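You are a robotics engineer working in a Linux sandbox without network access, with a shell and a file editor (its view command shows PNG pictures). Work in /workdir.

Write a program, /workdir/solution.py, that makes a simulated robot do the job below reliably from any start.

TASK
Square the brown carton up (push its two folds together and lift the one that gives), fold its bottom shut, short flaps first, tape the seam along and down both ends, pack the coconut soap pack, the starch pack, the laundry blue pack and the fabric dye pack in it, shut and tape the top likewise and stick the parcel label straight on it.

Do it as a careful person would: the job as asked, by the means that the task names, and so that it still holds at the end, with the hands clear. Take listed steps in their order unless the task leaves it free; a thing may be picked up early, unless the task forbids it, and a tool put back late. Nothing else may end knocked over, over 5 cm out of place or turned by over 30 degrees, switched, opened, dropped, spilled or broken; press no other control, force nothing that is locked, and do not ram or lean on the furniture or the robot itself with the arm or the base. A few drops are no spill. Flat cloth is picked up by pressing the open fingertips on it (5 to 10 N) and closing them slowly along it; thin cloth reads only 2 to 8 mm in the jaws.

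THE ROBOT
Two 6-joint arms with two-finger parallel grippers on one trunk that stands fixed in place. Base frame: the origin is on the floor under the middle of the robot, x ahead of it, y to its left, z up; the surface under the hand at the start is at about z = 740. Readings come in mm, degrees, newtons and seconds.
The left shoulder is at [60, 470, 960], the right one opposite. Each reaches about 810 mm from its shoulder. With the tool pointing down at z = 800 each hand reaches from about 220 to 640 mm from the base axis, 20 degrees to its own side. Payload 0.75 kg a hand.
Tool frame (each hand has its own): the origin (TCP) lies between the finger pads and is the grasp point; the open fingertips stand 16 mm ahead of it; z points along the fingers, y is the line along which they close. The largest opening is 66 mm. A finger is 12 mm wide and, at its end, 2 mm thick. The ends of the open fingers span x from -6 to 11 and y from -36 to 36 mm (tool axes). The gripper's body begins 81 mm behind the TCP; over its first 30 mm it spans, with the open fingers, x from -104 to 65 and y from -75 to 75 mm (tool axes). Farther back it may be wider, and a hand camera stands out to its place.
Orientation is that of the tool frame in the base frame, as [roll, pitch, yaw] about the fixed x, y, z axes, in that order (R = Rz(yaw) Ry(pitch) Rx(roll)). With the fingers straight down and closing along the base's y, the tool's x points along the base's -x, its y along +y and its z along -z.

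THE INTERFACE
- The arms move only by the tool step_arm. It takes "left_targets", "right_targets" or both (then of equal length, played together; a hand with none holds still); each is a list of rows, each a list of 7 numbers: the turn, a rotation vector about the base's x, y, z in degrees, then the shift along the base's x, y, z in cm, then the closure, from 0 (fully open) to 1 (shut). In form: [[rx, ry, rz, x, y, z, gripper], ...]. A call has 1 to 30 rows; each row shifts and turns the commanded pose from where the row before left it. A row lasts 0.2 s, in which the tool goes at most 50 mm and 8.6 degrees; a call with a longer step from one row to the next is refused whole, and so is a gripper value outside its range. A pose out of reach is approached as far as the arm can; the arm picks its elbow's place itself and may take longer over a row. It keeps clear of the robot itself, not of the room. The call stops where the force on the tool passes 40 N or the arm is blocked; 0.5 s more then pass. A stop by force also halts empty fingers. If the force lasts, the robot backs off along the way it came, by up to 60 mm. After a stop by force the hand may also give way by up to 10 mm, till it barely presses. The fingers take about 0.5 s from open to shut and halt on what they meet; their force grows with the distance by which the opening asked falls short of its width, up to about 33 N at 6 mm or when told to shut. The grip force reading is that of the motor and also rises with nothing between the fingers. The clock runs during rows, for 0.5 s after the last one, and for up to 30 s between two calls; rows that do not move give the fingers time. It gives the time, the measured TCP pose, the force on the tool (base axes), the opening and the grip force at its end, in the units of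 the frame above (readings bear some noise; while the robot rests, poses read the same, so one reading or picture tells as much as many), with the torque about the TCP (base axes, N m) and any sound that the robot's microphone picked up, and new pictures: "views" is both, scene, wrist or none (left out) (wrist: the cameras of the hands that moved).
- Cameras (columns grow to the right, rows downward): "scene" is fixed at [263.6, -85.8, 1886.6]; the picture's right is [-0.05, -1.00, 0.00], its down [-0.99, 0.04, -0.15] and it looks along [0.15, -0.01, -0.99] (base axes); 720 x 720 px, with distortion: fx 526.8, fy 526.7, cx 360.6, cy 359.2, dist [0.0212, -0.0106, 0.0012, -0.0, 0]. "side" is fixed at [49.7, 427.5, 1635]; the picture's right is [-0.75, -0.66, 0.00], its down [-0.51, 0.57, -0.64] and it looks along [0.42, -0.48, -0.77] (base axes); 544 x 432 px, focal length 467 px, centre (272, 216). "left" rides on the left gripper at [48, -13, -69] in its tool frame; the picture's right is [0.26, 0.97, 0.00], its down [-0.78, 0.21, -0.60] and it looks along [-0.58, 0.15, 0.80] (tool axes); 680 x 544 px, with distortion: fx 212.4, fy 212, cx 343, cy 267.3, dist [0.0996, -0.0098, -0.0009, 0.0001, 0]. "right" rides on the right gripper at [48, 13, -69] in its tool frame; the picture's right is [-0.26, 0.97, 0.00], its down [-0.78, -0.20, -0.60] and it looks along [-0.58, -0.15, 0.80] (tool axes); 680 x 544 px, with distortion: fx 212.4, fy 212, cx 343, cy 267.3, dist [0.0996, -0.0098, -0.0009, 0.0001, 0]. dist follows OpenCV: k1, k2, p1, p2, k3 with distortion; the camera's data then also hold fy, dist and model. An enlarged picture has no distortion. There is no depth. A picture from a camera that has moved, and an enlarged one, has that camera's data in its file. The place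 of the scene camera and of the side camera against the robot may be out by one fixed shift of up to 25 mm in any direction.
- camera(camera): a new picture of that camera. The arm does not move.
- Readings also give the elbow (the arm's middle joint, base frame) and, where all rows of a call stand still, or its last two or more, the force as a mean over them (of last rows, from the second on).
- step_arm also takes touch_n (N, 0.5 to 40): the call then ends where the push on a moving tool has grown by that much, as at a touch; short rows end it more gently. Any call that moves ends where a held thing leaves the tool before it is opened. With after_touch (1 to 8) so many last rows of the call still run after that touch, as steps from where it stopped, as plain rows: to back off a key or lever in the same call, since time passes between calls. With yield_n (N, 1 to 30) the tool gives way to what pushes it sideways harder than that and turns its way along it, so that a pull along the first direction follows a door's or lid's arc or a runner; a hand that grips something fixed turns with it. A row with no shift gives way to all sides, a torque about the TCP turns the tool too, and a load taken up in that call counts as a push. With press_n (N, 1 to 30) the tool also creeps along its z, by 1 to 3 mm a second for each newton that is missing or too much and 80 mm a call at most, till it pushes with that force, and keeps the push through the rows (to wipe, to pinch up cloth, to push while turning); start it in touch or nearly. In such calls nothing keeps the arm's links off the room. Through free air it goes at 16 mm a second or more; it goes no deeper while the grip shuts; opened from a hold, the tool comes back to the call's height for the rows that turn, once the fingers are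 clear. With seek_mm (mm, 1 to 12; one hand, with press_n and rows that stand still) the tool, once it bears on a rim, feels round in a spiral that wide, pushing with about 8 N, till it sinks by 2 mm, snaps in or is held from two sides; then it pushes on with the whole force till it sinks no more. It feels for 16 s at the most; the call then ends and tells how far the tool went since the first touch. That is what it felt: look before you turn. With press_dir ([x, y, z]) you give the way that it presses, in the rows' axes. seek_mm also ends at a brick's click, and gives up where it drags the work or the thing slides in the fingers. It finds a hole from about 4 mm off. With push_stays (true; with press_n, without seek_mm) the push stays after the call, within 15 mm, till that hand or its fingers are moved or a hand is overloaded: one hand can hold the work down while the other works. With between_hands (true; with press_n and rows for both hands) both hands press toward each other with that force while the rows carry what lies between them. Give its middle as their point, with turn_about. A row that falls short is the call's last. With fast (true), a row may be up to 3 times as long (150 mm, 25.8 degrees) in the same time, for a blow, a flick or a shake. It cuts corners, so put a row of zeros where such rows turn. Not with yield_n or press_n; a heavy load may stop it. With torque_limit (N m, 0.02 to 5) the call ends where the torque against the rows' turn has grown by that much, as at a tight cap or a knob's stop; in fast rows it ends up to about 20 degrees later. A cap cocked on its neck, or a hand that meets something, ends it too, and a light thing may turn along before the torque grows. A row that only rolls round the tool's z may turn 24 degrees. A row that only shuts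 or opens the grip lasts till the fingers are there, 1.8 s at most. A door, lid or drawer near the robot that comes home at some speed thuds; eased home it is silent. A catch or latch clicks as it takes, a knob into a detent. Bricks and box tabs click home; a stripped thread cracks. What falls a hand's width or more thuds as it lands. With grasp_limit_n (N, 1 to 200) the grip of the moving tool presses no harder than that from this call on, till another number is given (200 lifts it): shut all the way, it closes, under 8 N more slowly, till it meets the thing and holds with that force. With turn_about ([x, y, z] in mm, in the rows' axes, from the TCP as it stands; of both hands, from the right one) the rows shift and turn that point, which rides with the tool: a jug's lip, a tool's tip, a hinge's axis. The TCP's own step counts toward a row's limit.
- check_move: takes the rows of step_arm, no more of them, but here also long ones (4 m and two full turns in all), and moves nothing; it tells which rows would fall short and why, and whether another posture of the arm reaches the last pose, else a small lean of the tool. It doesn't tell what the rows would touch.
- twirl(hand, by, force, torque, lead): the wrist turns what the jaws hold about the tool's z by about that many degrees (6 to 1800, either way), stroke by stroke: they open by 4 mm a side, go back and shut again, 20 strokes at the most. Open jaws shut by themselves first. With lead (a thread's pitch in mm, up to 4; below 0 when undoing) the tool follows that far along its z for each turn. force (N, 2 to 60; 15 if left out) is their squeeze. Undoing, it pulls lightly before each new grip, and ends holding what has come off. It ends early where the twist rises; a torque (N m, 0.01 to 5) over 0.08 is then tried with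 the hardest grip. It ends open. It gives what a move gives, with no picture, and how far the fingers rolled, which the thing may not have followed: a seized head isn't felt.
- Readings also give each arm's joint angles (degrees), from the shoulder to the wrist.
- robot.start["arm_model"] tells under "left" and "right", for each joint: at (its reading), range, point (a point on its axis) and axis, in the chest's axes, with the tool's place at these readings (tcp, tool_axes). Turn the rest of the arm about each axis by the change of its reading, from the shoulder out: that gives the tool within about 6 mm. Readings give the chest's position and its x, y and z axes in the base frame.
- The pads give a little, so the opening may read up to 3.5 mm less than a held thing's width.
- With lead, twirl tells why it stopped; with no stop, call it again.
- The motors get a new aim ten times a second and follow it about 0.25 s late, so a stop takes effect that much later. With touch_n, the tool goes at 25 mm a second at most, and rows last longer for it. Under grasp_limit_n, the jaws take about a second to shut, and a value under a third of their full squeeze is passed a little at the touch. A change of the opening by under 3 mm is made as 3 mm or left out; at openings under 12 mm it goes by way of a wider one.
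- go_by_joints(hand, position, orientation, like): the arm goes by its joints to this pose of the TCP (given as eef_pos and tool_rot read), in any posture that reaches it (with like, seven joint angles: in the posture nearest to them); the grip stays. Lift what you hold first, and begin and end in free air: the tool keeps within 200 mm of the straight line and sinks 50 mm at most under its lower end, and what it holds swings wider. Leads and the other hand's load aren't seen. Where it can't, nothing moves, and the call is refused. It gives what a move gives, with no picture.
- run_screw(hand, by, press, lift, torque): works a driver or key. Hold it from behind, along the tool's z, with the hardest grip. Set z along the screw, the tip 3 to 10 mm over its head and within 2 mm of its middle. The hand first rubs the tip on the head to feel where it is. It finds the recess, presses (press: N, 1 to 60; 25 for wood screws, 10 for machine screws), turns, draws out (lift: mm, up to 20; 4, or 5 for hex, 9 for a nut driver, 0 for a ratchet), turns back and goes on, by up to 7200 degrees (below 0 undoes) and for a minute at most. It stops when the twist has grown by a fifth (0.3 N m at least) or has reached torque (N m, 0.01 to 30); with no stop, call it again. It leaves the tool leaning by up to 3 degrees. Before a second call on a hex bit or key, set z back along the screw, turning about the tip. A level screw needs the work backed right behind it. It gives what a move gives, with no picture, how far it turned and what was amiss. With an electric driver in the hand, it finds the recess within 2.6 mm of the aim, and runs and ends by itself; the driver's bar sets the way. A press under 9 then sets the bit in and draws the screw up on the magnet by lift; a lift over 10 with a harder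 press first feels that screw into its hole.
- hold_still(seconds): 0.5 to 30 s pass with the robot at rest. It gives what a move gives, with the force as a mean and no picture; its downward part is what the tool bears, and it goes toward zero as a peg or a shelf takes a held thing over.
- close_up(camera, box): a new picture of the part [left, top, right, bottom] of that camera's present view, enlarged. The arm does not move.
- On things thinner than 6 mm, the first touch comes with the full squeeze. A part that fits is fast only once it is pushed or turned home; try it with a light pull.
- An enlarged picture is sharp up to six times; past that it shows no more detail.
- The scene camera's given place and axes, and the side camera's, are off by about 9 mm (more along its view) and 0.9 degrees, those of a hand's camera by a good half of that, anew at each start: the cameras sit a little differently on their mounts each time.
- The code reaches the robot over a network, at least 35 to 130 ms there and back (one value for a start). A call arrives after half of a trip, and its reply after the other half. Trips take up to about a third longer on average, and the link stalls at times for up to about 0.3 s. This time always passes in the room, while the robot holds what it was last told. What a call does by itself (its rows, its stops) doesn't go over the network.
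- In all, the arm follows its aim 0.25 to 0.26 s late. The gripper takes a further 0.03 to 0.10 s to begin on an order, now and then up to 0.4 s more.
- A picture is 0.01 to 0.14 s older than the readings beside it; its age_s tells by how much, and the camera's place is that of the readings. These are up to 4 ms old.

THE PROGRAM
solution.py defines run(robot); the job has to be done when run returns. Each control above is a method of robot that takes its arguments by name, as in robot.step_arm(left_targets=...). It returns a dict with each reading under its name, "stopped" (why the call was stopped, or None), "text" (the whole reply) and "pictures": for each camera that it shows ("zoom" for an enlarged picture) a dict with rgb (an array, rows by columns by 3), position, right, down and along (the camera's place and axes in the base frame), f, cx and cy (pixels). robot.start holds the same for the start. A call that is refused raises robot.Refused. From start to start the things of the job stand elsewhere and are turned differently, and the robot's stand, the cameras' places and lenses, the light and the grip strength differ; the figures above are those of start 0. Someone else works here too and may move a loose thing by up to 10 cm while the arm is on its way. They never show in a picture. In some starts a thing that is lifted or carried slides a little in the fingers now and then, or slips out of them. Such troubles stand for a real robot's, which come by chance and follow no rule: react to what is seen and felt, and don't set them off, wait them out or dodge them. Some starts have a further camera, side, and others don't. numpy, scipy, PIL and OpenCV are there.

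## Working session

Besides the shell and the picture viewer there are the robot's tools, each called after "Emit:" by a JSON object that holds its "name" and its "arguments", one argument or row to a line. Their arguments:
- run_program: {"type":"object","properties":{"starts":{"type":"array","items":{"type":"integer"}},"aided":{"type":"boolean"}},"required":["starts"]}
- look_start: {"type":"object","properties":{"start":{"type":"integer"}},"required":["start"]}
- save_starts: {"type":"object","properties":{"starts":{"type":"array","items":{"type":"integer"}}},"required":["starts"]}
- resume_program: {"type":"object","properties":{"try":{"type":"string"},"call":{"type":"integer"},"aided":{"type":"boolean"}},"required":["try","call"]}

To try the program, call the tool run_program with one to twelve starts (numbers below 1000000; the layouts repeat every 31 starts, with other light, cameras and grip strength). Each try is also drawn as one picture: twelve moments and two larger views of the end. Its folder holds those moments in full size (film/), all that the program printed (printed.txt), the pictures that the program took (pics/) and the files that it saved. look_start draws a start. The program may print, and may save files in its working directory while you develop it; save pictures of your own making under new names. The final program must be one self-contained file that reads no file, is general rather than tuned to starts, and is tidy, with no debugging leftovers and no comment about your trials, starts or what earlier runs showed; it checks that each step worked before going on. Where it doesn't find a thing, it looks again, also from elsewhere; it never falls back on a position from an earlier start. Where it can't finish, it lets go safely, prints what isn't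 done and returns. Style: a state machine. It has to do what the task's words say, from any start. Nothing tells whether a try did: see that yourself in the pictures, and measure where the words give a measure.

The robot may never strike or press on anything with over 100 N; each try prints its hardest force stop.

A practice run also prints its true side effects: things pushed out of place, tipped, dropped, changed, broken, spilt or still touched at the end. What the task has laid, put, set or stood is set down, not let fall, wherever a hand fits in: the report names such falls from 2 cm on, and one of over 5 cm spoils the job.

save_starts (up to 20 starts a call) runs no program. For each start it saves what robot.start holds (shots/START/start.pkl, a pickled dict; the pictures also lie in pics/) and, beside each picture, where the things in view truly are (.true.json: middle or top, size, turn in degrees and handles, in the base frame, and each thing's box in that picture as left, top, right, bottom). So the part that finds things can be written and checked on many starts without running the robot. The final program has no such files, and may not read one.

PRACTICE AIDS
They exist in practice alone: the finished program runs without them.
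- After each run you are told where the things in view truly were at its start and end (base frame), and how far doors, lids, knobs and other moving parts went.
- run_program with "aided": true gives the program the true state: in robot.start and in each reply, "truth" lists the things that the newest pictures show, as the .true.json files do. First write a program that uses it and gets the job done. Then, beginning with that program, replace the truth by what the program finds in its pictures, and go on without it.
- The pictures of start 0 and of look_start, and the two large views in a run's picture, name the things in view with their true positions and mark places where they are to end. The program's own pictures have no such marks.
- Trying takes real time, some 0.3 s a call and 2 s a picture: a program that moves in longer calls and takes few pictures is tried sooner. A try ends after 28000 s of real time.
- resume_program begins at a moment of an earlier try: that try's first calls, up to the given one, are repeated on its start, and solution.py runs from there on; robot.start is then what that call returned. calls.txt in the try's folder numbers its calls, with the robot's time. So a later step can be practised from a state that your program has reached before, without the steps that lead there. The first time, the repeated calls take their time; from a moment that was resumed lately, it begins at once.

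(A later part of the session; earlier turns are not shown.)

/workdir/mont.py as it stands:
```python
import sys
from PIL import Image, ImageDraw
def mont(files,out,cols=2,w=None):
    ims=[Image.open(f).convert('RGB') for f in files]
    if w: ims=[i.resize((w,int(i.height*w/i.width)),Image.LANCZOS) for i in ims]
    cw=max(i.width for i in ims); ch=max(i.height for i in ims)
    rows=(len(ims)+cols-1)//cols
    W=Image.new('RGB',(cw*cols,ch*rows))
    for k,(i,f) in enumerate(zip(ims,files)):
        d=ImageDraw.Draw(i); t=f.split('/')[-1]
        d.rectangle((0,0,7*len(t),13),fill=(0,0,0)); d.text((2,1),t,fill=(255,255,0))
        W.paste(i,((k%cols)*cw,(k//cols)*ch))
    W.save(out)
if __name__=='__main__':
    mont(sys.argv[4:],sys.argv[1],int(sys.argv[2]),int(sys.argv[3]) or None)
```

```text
truly, parts that move: brown carton back bottom flap turns from 90 (shut) to 0 (open) degrees: 0 at the start, -7.5 to 91 on the way, 90 at the end; brown carton back wall turns from 90 (shut) to 0 (open) degrees: 178 at the start, 45 to 178 on the way, 89.7 at the end; brown carton left bottom flap turns from 90 (shut) to 0 (open) degrees: 0 at the start, 0 to 165.1 on the way, 89.7 at the end; brown carton front bottom flap turns from 90 (shut) to 0 (open) degrees: 0 at the start, -1.5 to 91 on the way, 90 at the end; brown carton left wall turns from 90 (shut) to 0 (open) degrees: 2 at the start, 2 to 135 on the way, 90.3 at the end; brown carton back top flap turns from 90 (shut) to 0 (open) degrees: 0 at the start, -77.5 to 90.7 on the way, 90.3 at the end; brown carton front top flap turns from 90 (shut) to 0 (open) degrees: 0 at the start, -65.9 to 90.7 on the way, 90.3 at the end; brown carton left top flap turns from 90 (shut) to 0 (open) degrees: 0 at the start, 0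 to 136.7 on the way, 90.3 at the end
The parcel is packed, taped and labelled.

start 156: the program ran to its end; ended at 943 s after 494 calls; force stops 0; side effects: none; picture: runs/086_start156/film.png
truly, at the start (base frame, mm): brown carton middle [471.0, -69.0, 742.0], turned -98.0 degrees; coconut soap pack middle [592.0, 258.0, 762.0], turned -145.0 degrees; brown carton inside top [427.0, -63.0, 818.0], turned -98.0 degrees; starch pack middle [541.0, 330.0, 761.0], turned -145.0 degrees; laundry blue pack middle [487.0, 184.0, 759.0], turned -145.0 degrees; fabric dye pack middle [436.0, 256.0, 758.0], turned -145.0 degrees; parcel label middle [486.0, -620.0, 815.0], turned -89.0 degrees; brown carton back bottom flap middle [362.0, -205.0, 751.0], turned to 0.0 degrees (shut 90.0, open 0.0); brown carton front bottom flap middle [383.0, -56.0, 742.0], turned to 0.0 degrees (shut 90.0, open 0.0); brown carton left bottom flap middle [392.0, -22.0, 748.0], turned to 0.0 degrees (shut 90.0, open 0.0); brown carton back wall middle [449.0, -217.0, 751.0], turned to 178.0 degrees (shut 90.0, open 0.0); brown carton left wall middle [476.0, -34.0, 748.0], turned to 2.0 degrees (shut 90.0, open 0.0); brown carton back top flap middle [537.0, -230.0, 751.0], turned to 0.0 degrees (shut 90.0, open 0.0); brown carton front top flap middle [559.0, -82.0, 742.0], turned to 0.0 degrees (shut 90.0, open 0.0); brown carton left top flap middle [560.0, -46.0, 748.0], turned to 0.0 degrees (shut 90.0, open 0.0); goods tray middle [514.0, 257.0, 745.0], turned 125.0 degrees
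truly, at the end (base frame, mm): brown carton middle [336.0, -83.0, 792.0], turned 154.0 degrees; coconut soap pack middle [407.0, -71.0, 765.0], turned 156.0 degrees; brown carton inside top [369.0, -14.0, 748.0], turned 154.0 degrees; starch pack middle [433.0, -10.0, 764.0], turned 155.0 degrees; laundry blue pack middle [310.0, -18.0, 762.0], turned 154.0 degrees; fabric dye pack middle [343.0, 39.0, 761.0], turned 154.0 degrees; parcel label middle [379.0, 16.0, 845.0], turned -117.0 degrees; blue tape gun middle [487.0, -407.0, 769.0], turned 14.0 degrees; brown carton front top flap middle [353.0, -49.0, 843.0], turned to 90.3 degrees (shut 90.0, open 0.0); brown carton back top flap middle [387.0, 20.0, 843.0], turned to 90.3 degrees (shut 90.0, open 0.0); label feeder middle [512.0, -619.0, 777.0], turned -89.0 degrees; brown carton right top flap middle [303.0, 17.0, 839.0], turned to 90.0 degrees (shut 90.0, open 0.0); brown carton left top flap middle [436.0, -46.0, 839.0], turned to 90.0 degrees (shut 90.0, open 0.0); brown carton back wall middle [404.0, 54.0, 792.0], turned to 89.6 degrees (shut 90.0, open 0.0); goods tray middle [514.0, 257.0, 745.0], turned 125.0 degrees; brown carton right wall middle [269.0, 34.0, 792.0], turned to 90.4 degrees (shut 90.0, open 0.0)
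truly, parts that move: brown carton back bottom flap turns from 90 (shut) to 0 (open) degrees: 0 at the start, -7 to 90.9 on the way, 90 at the end; brown carton front bottom flap turns from 90 (shut) to 0 (open) degrees: 0 at the start, -1.5 to 90.8 on the way, 90 at the end; brown carton left bottom flap turns from 90 (shut) to 0 (open) degrees: 0 at the start, 0 to 162.9 on the way, 89.7 at the end; brown carton back wall turns from 90 (shut) to 0 (open) degrees: 178 at the start, 45 to 178 on the way, 89.6 at the end; brown carton left wall turns from 90 (shut) to 0 (open) degrees: 2 at the start, 2 to 135 on the way, 90.4 at the end; brown carton back top flap turns from 90 (shut) to 0 (open) degrees: 0 at the start, -78.7 to 90.5 on the way, 90.3 at the end; brown carton front top flap turns from 90 (shut) to 0 (open) degrees: 0 at the start, -66.3 to 90.5 on the way, 90.3 at the end; brown carton left top flap turns from 90 (shut) to 0 (open) degrees: 0 at the start, 0 to 136.7 on the way, 90 at the end
The parcel is packed, taped and labelled.

start 157: the program ran to its end; ended at 964 s after 479 calls; force stops 0; side effects: none; picture: runs/086_start157/film.png
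truly, at the start (base frame, mm): brown carton middle [475.0, 10.0, 742.0], turned -94.0 degrees; coconut soap pack middle [490.0, 284.0, 762.0], turned 84.0 degrees; brown carton inside top [430.0, 14.0, 818.0], turned -94.0 degrees; starch pack middle [577.0, 275.0, 761.0], turned 84.0 degrees; laundry blue pack middle [503.0, 411.0, 759.0], turned 84.0 degrees; fabric dye pack middle [591.0, 402.0, 758.0], turned 84.0 degrees; parcel label middle [526.0, -507.0, 815.0], turned -119.0 degrees; orange t-shirt middle [454.0, 684.0, 776.0], its own corners (two of the hem, then the upper outer ends) [[375.0, 680.0, 745.0], [447.0, 688.0, 745.0], [503.0, 586.0, 745.0], [399.0, 761.0, 745.0]], the middle of its top edge [538.0, 661.0, 749.0], 20% lying open; white wash basket middle [451.0, 675.0, 780.0], turned -90.0 degrees; brown carton back bottom flap middle [375.0, -133.0, 751.0], turned to 0.0 degrees (shut 90.0, open 0.0); brown carton front bottom flap middle [386.0, 17.0, 742.0], turned to 0.0 degrees (shut 90.0, open 0.0); brown carton left bottom flap middle [393.0, 52.0, 748.0], turned to 0.0 degrees (shut 90.0, open 0.0); brown carton back wall middle [464.0, -139.0, 751.0], turned to 178.0 degrees (shut 90.0, open 0.0); brown carton left wall middle [477.0, 46.0, 748.0], turned to 2.0 degrees (shut 90.0, open 0.0); brown carton back top flap middle [553.0, -145.0, 751.0], turned to 0.0 degrees (shut 90.0, open 0.0); brown carton left top flap middle [562.0, 39.0, 748.0], turned to 0.0 degrees (shut 90.0, open 0.0)
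truly, at the end (base frame, mm): brown carton middle [330.0, -88.0, 792.0], turned 156.0 degrees; coconut soap pack middle [396.0, -74.0, 765.0], turned -22.0 degrees; brown carton inside top [362.0, -18.0, 748.0], turned 156.0 degrees; starch pack middle [424.0, -9.0, 764.0], turned 157.0 degrees; laundry blue pack middle [310.0, -26.0, 762.0], turned -24.0 degrees; fabric dye pack middle [335.0, 31.0, 761.0], turned -25.0 degrees; parcel label middle [371.0, 14.0, 845.0], turned -113.0 degrees; blue tape gun middle [493.0, -322.0, 769.0], turned -11.0 degrees; label feeder middle [549.0, -519.0, 777.0], turned -119.0 degrees; brown carton front top flap middle [346.0, -54.0, 843.0], turned to 90.3 degrees (shut 90.0, open 0.0); brown carton back top flap middle [380.0, 16.0, 843.0], turned to 90.3 degrees (shut 90.0, open 0.0); brown carton left top flap middle [430.0, -49.0, 839.0], turned to 90.0 degrees (shut 90.0, open 0.0); brown carton right top flap middle [295.0, 11.0, 839.0], turned to 90.0 degrees (shut 90.0, open 0.0); brown carton back wall middle [395.0, 51.0, 792.0], turned to 89.4 degrees (shut 90.0, open 0.0); goods tray middle [540.0, 343.0, 745.0], turned -6.0 degrees; brown carton left wall middle [465.0, -65.0, 792.0], turned to 90.6 degrees (shut 90.0, open 0.0)
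truly, parts that move: brown carton back bottom flap turns from 90 (shut) to 0 (open) degrees: 0 at the start, -7.1 to 90.5 on the way, 90 at the end; brown carton front bottom flap turns from 90 (shut) to 0 (open) degrees: 0 at the start, -1.5 to 90.6 on the way, 90 at the end; brown carton left bottom flap turns from 90 (shut) to 0 (open) degrees: 0 at the start, 0 to 157.8 on the way, 89.7 at the end; brown carton back wall turns from 90 (shut) to 0 (open) degrees: 178 at the start, 45 to 178 on the way, 89.4 at the end; brown carton left wall turns from 90 (shut) to 0 (open) degrees: 2 at the start, 2 to 135 on the way, 90.6 at the end; brown carton back top flap turns from 90 (shut) to 0 (open) degrees: 0 at the start, -75.6 to 90.6 on the way, 90.3 at the end; brown carton left top flap turns from 90 (shut) to 0 (open) degrees: 0 at the start, 0 to 136.8 on the way, 90 at the end; brown carton front top flap turns from 90 (shut) to 0 (open) degrees: 0 at the start, -67.1 to 90.7 on the way, 90.3 at the end
The parcel is packed, taped and labelled.

start 158: the program ran to its end; ended at 963 s after 498 calls; force stops 0; side effects: none; picture: runs/086_start158/film.png
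truly, at the start (base frame, mm): brown carton middle [416.0, -8.0, 742.0], turned -86.0 degrees; coconut soap pack middle [645.0, 218.0, 762.0], turned -168.0 degrees; brown carton inside top [372.0, -11.0, 818.0], turned -86.0 degrees; starch pack middle [626.0, 304.0, 761.0], turned -168.0 degrees; laundry blue pack middle [520.0, 191.0, 759.0], turned -168.0 degrees; fabric dye pack middle [501.0, 277.0, 758.0], turned -168.0 degrees; parcel label middle [451.0, -530.0, 815.0], turned -75.0 degrees; brown carton left wall middle [414.0, 27.0, 748.0], turned to 2.0 degrees (shut 90.0, open 0.0); brown carton left bottom flap middle [329.0, 21.0, 748.0], turned to 0.0 degrees (shut 90.0, open 0.0); brown carton back bottom flap middle [338.0, -163.0, 751.0], turned to 0.0 degrees (shut 90.0, open 0.0); brown carton left top flap middle [498.0, 33.0, 748.0], turned to 0.0 degrees (shut 90.0, open 0.0); brown carton front bottom flap middle [327.0, -14.0, 742.0], turned to 0.0 degrees (shut 90.0, open 0.0); goods tray middle [573.0, 248.0, 745.0], turned 102.0 degrees; brown carton back wall middle [427.0, -157.0, 751.0], turned to 178.0 degrees (shut 90.0, open 0.0); brown carton front top flap middle [505.0, -1.0, 742.0], turned to 0.0 degrees (shut 90.0, open 0.0); brown carton back top flap middle [515.0, -151.0, 751.0], turned to 0.0 degrees (shut 90.0, open 0.0)
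truly, at the end (base frame, mm): brown carton middle [330.0, -88.0, 792.0], turned 155.0 degrees; coconut soap pack middle [398.0, -80.0, 765.0], turned 158.0 degrees; brown carton inside top [363.0, -19.0, 748.0], turned 155.0 degrees; starch pack middle [429.0, -13.0, 764.0], turned 155.0 degrees; laundry blue pack middle [306.0, -31.0, 762.0], turned 150.0 degrees; fabric dye pack middle [334.0, 31.0, 761.0], turned 155.0 degrees; parcel label middle [379.0, 9.0, 845.0], turned -115.0 degrees; blue tape gun middle [436.0, -332.0, 769.0], turned -7.0 degrees; label feeder middle [477.0, -523.0, 777.0], turned -76.0 degrees; brown carton front top flap middle [346.0, -53.0, 843.0], turned to 90.3 degrees (shut 90.0, open 0.0); brown carton back top flap middle [380.0, 16.0, 843.0], turned to 90.3 degrees (shut 90.0, open 0.0); brown carton left top flap middle [430.0, -50.0, 839.0], turned to 90.3 degrees (shut 90.0, open 0.0); brown carton right top flap middle [296.0, 12.0, 839.0], turned to 90.4 degrees (shut 90.0, open 0.0); brown carton back wall middle [397.0, 50.0, 792.0], turned to 89.6 degrees (shut 90.0, open 0.0); brown carton left wall middle [464.0, -66.0, 792.0], turned to 90.4 degrees (shut 90.0, open 0.0); brown carton right wall middle [262.0, 29.0, 792.0], turned to 90.4 degrees (shut 90.0, open 0.0)
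truly, parts that move: brown carton left wall turns from 90 (shut) to 0 (open) degrees: 2 at the start, 2 to 135 on the way, 90.4 at the end; brown carton left bottom flap turns from 90 (shut) to 0 (open) degrees: 0 at the start, 0 to 165.2 on the way, 89.7 at the end; brown carton back bottom flap turns from 90 (shut) to 0 (open) degrees: 0 at the start, -7.8 to 90.9 on the way, 90 at the end; brown carton left top flap turns from 90 (shut) to 0 (open) degrees: 0 at the start, 0 to 136.7 on the way, 90.3 at the end; brown carton front bottom flap turns from 90 (shut) to 0 (open) degrees: 0 at the start, -1.5 to 91 on the way, 90 at the end; brown carton back wall turns from 90 (shut) to 0 (open) degrees: 178 at the start, 45 to 178 on the way, 89.6 at the end; brown carton front top flap turns from 90 (shut) to 0 (open) degrees: 0 at the start, -64.9 to 90.6 on the way, 90.3 at the end; brown carton back top flap turns from 90 (shut) to 0 (open) degrees: 0 at the start, -74.4 to 90.7 on the way, 90.3 at the end
The parcel is packed, taped and labelled.
```

```bash
cd /workdir; cmp solution.py runs/086_start158/solution.py && echo same; python3 dev/judge.py 086 140 148 149 150 151 152 && cp v/a.png v/j1.png && python3 dev/judge.py 086 153 154 155 156 157 158 && cp v/a.png v/j2.png; python3 mont.py v/j3.png 3 620 runs/086_start140/film/11_*.png runs/086_start152/film/11_*.png runs/086_start153/film/11_*.png
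```

```text
same
```

View /workdir/v/j1.png

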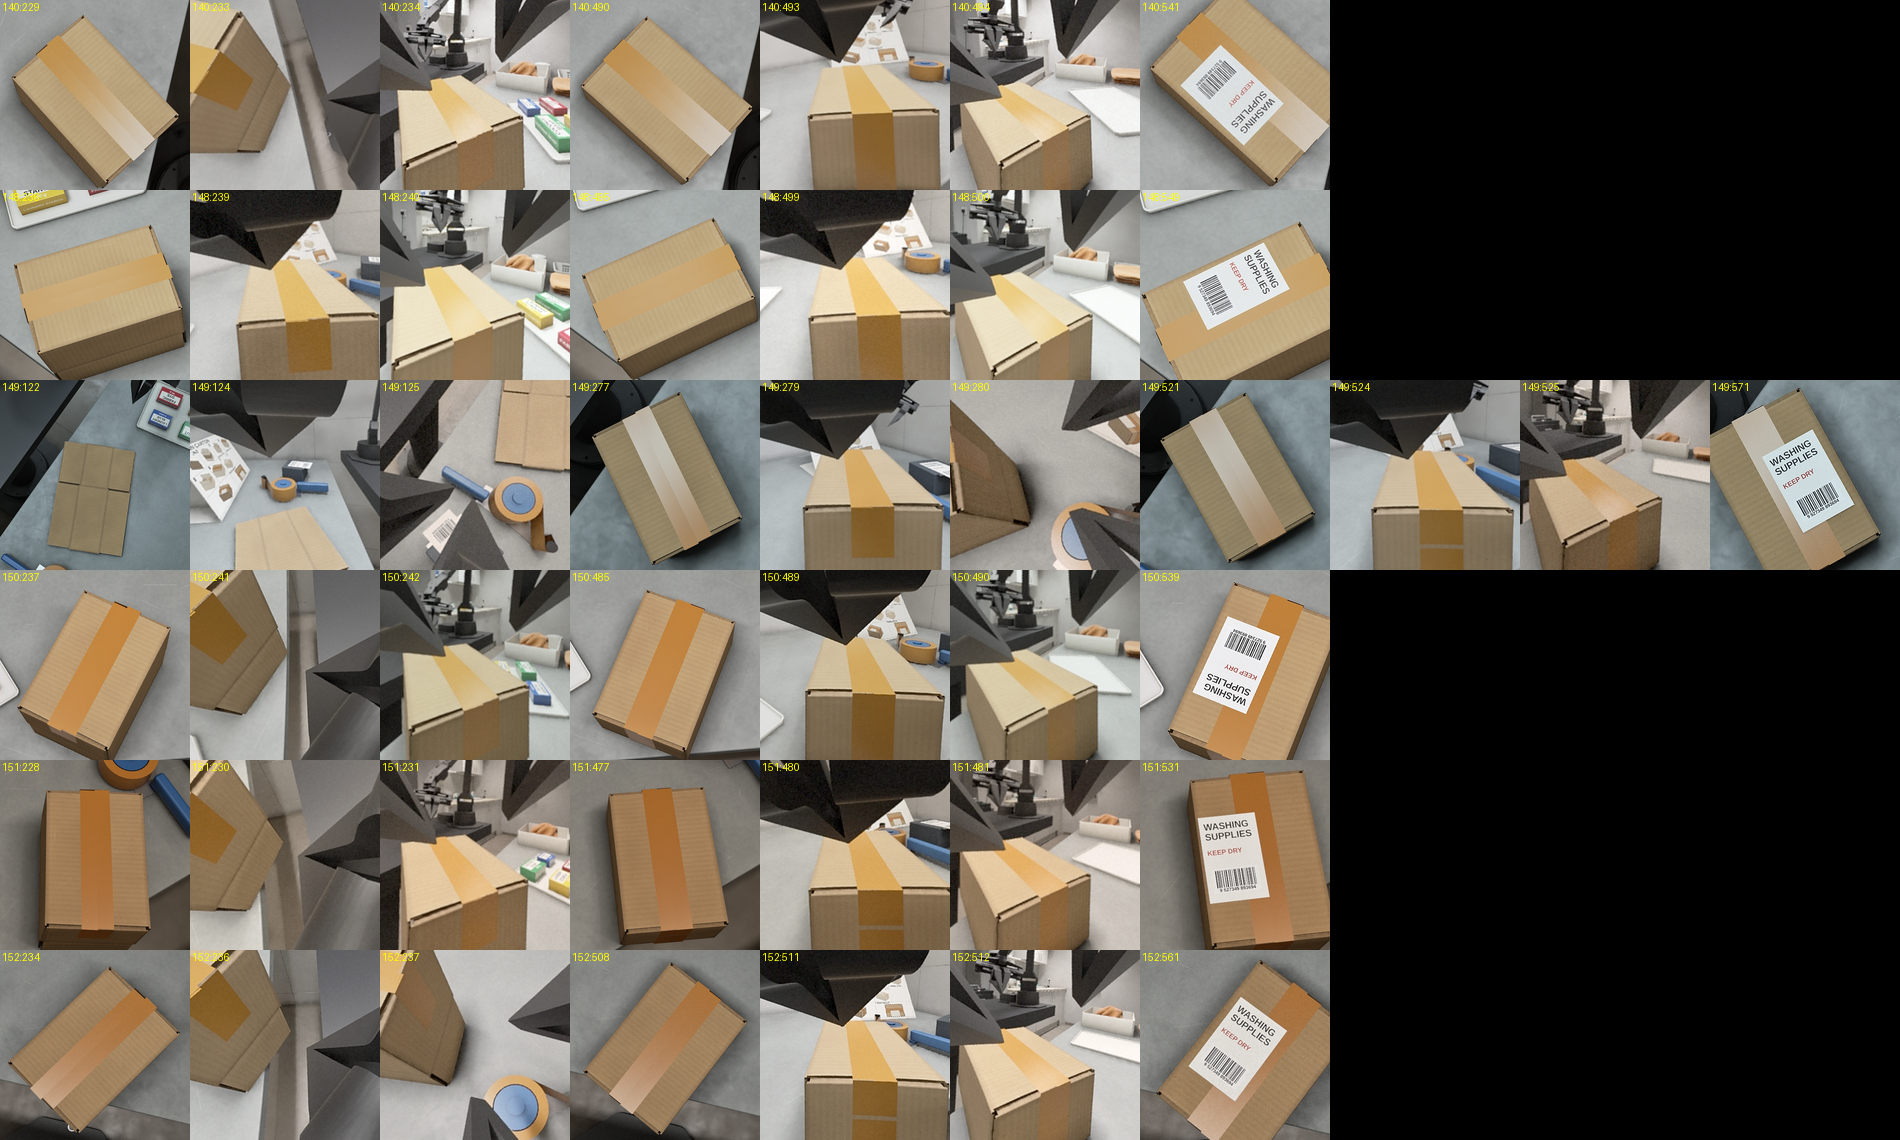

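View /workdir/v/j2.png

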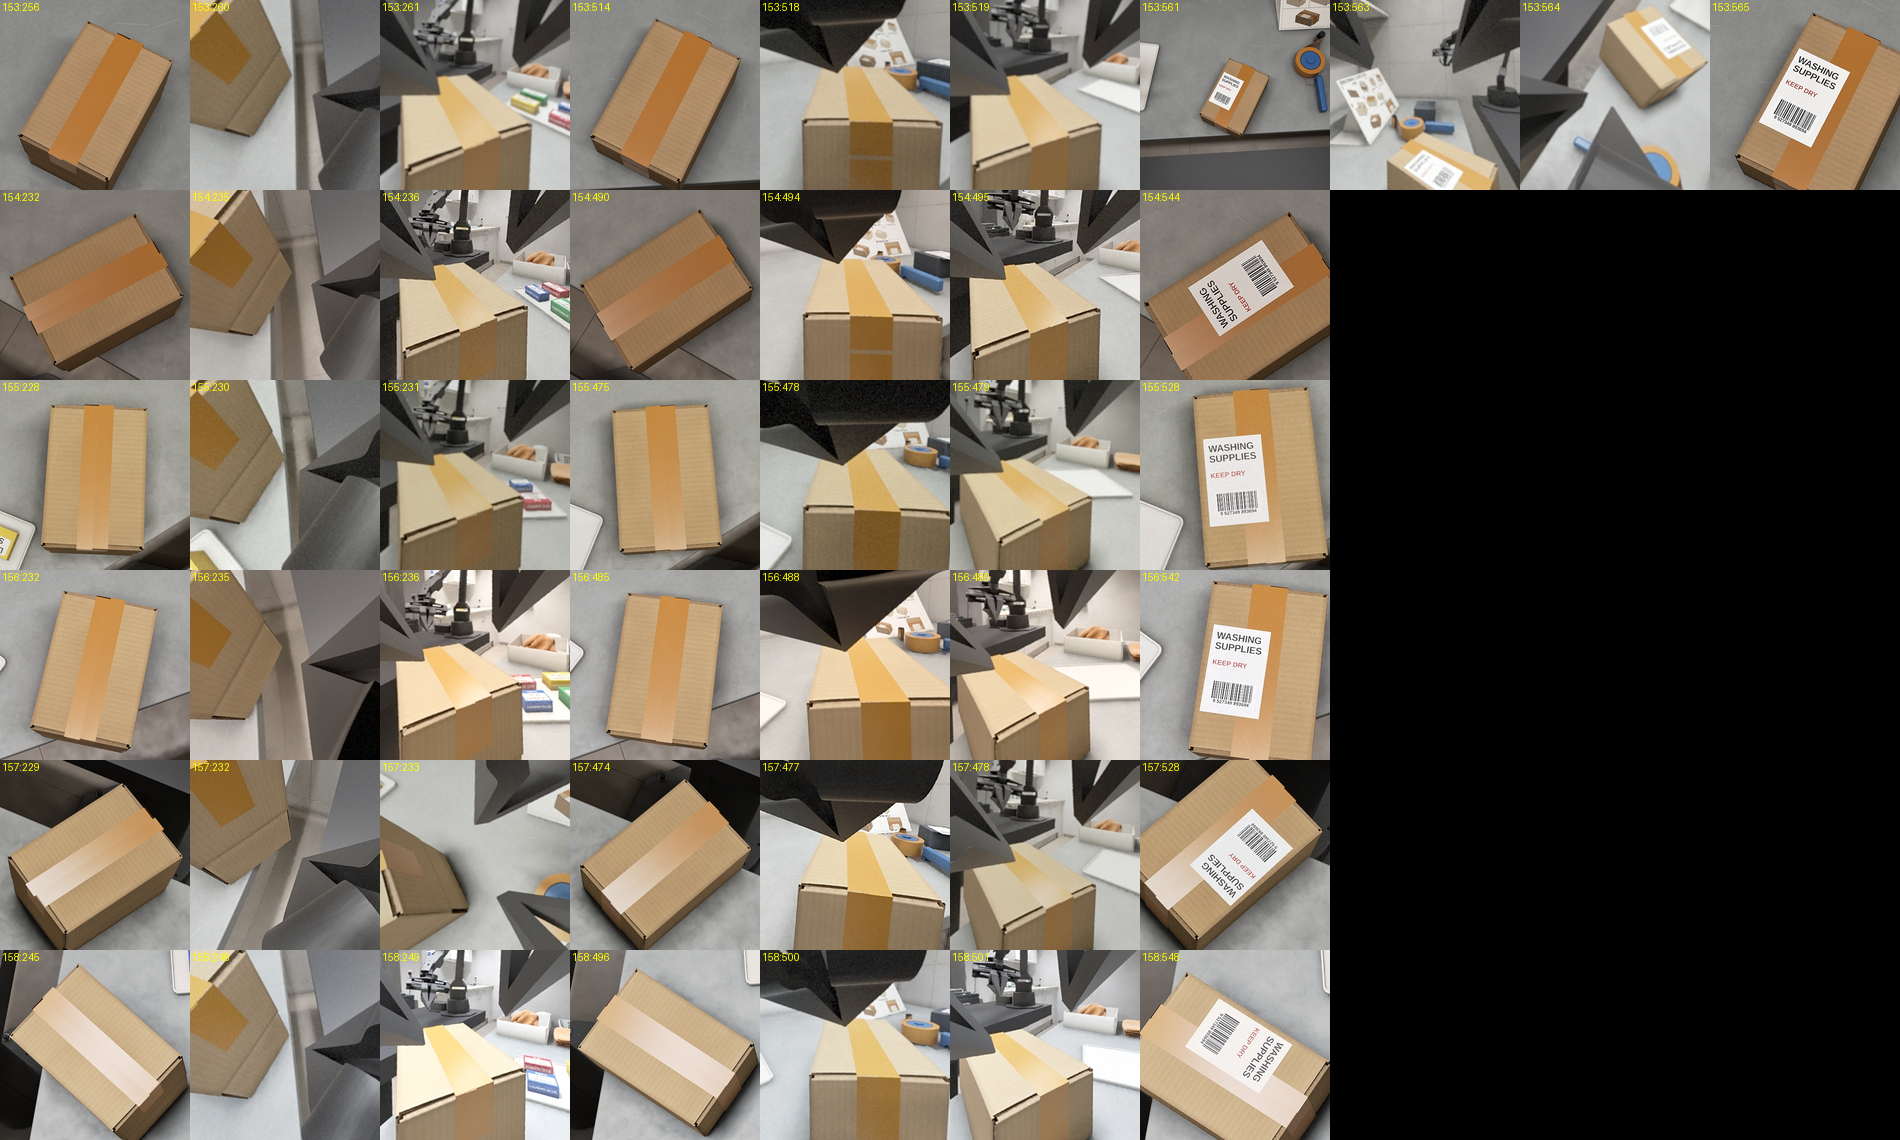

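View /workdir/v/j3.png

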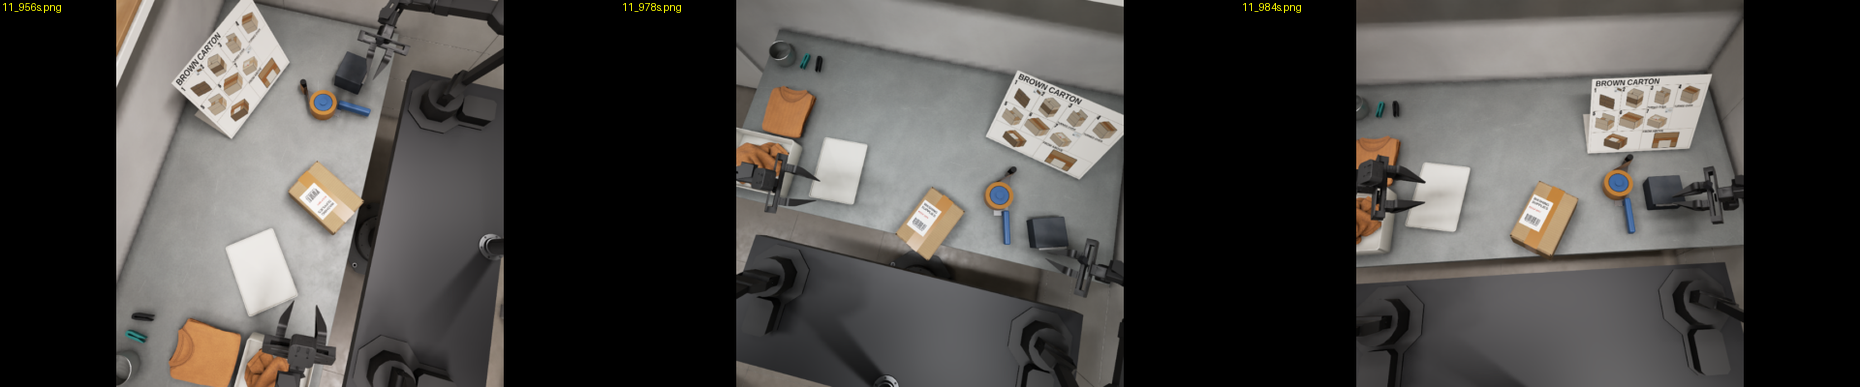

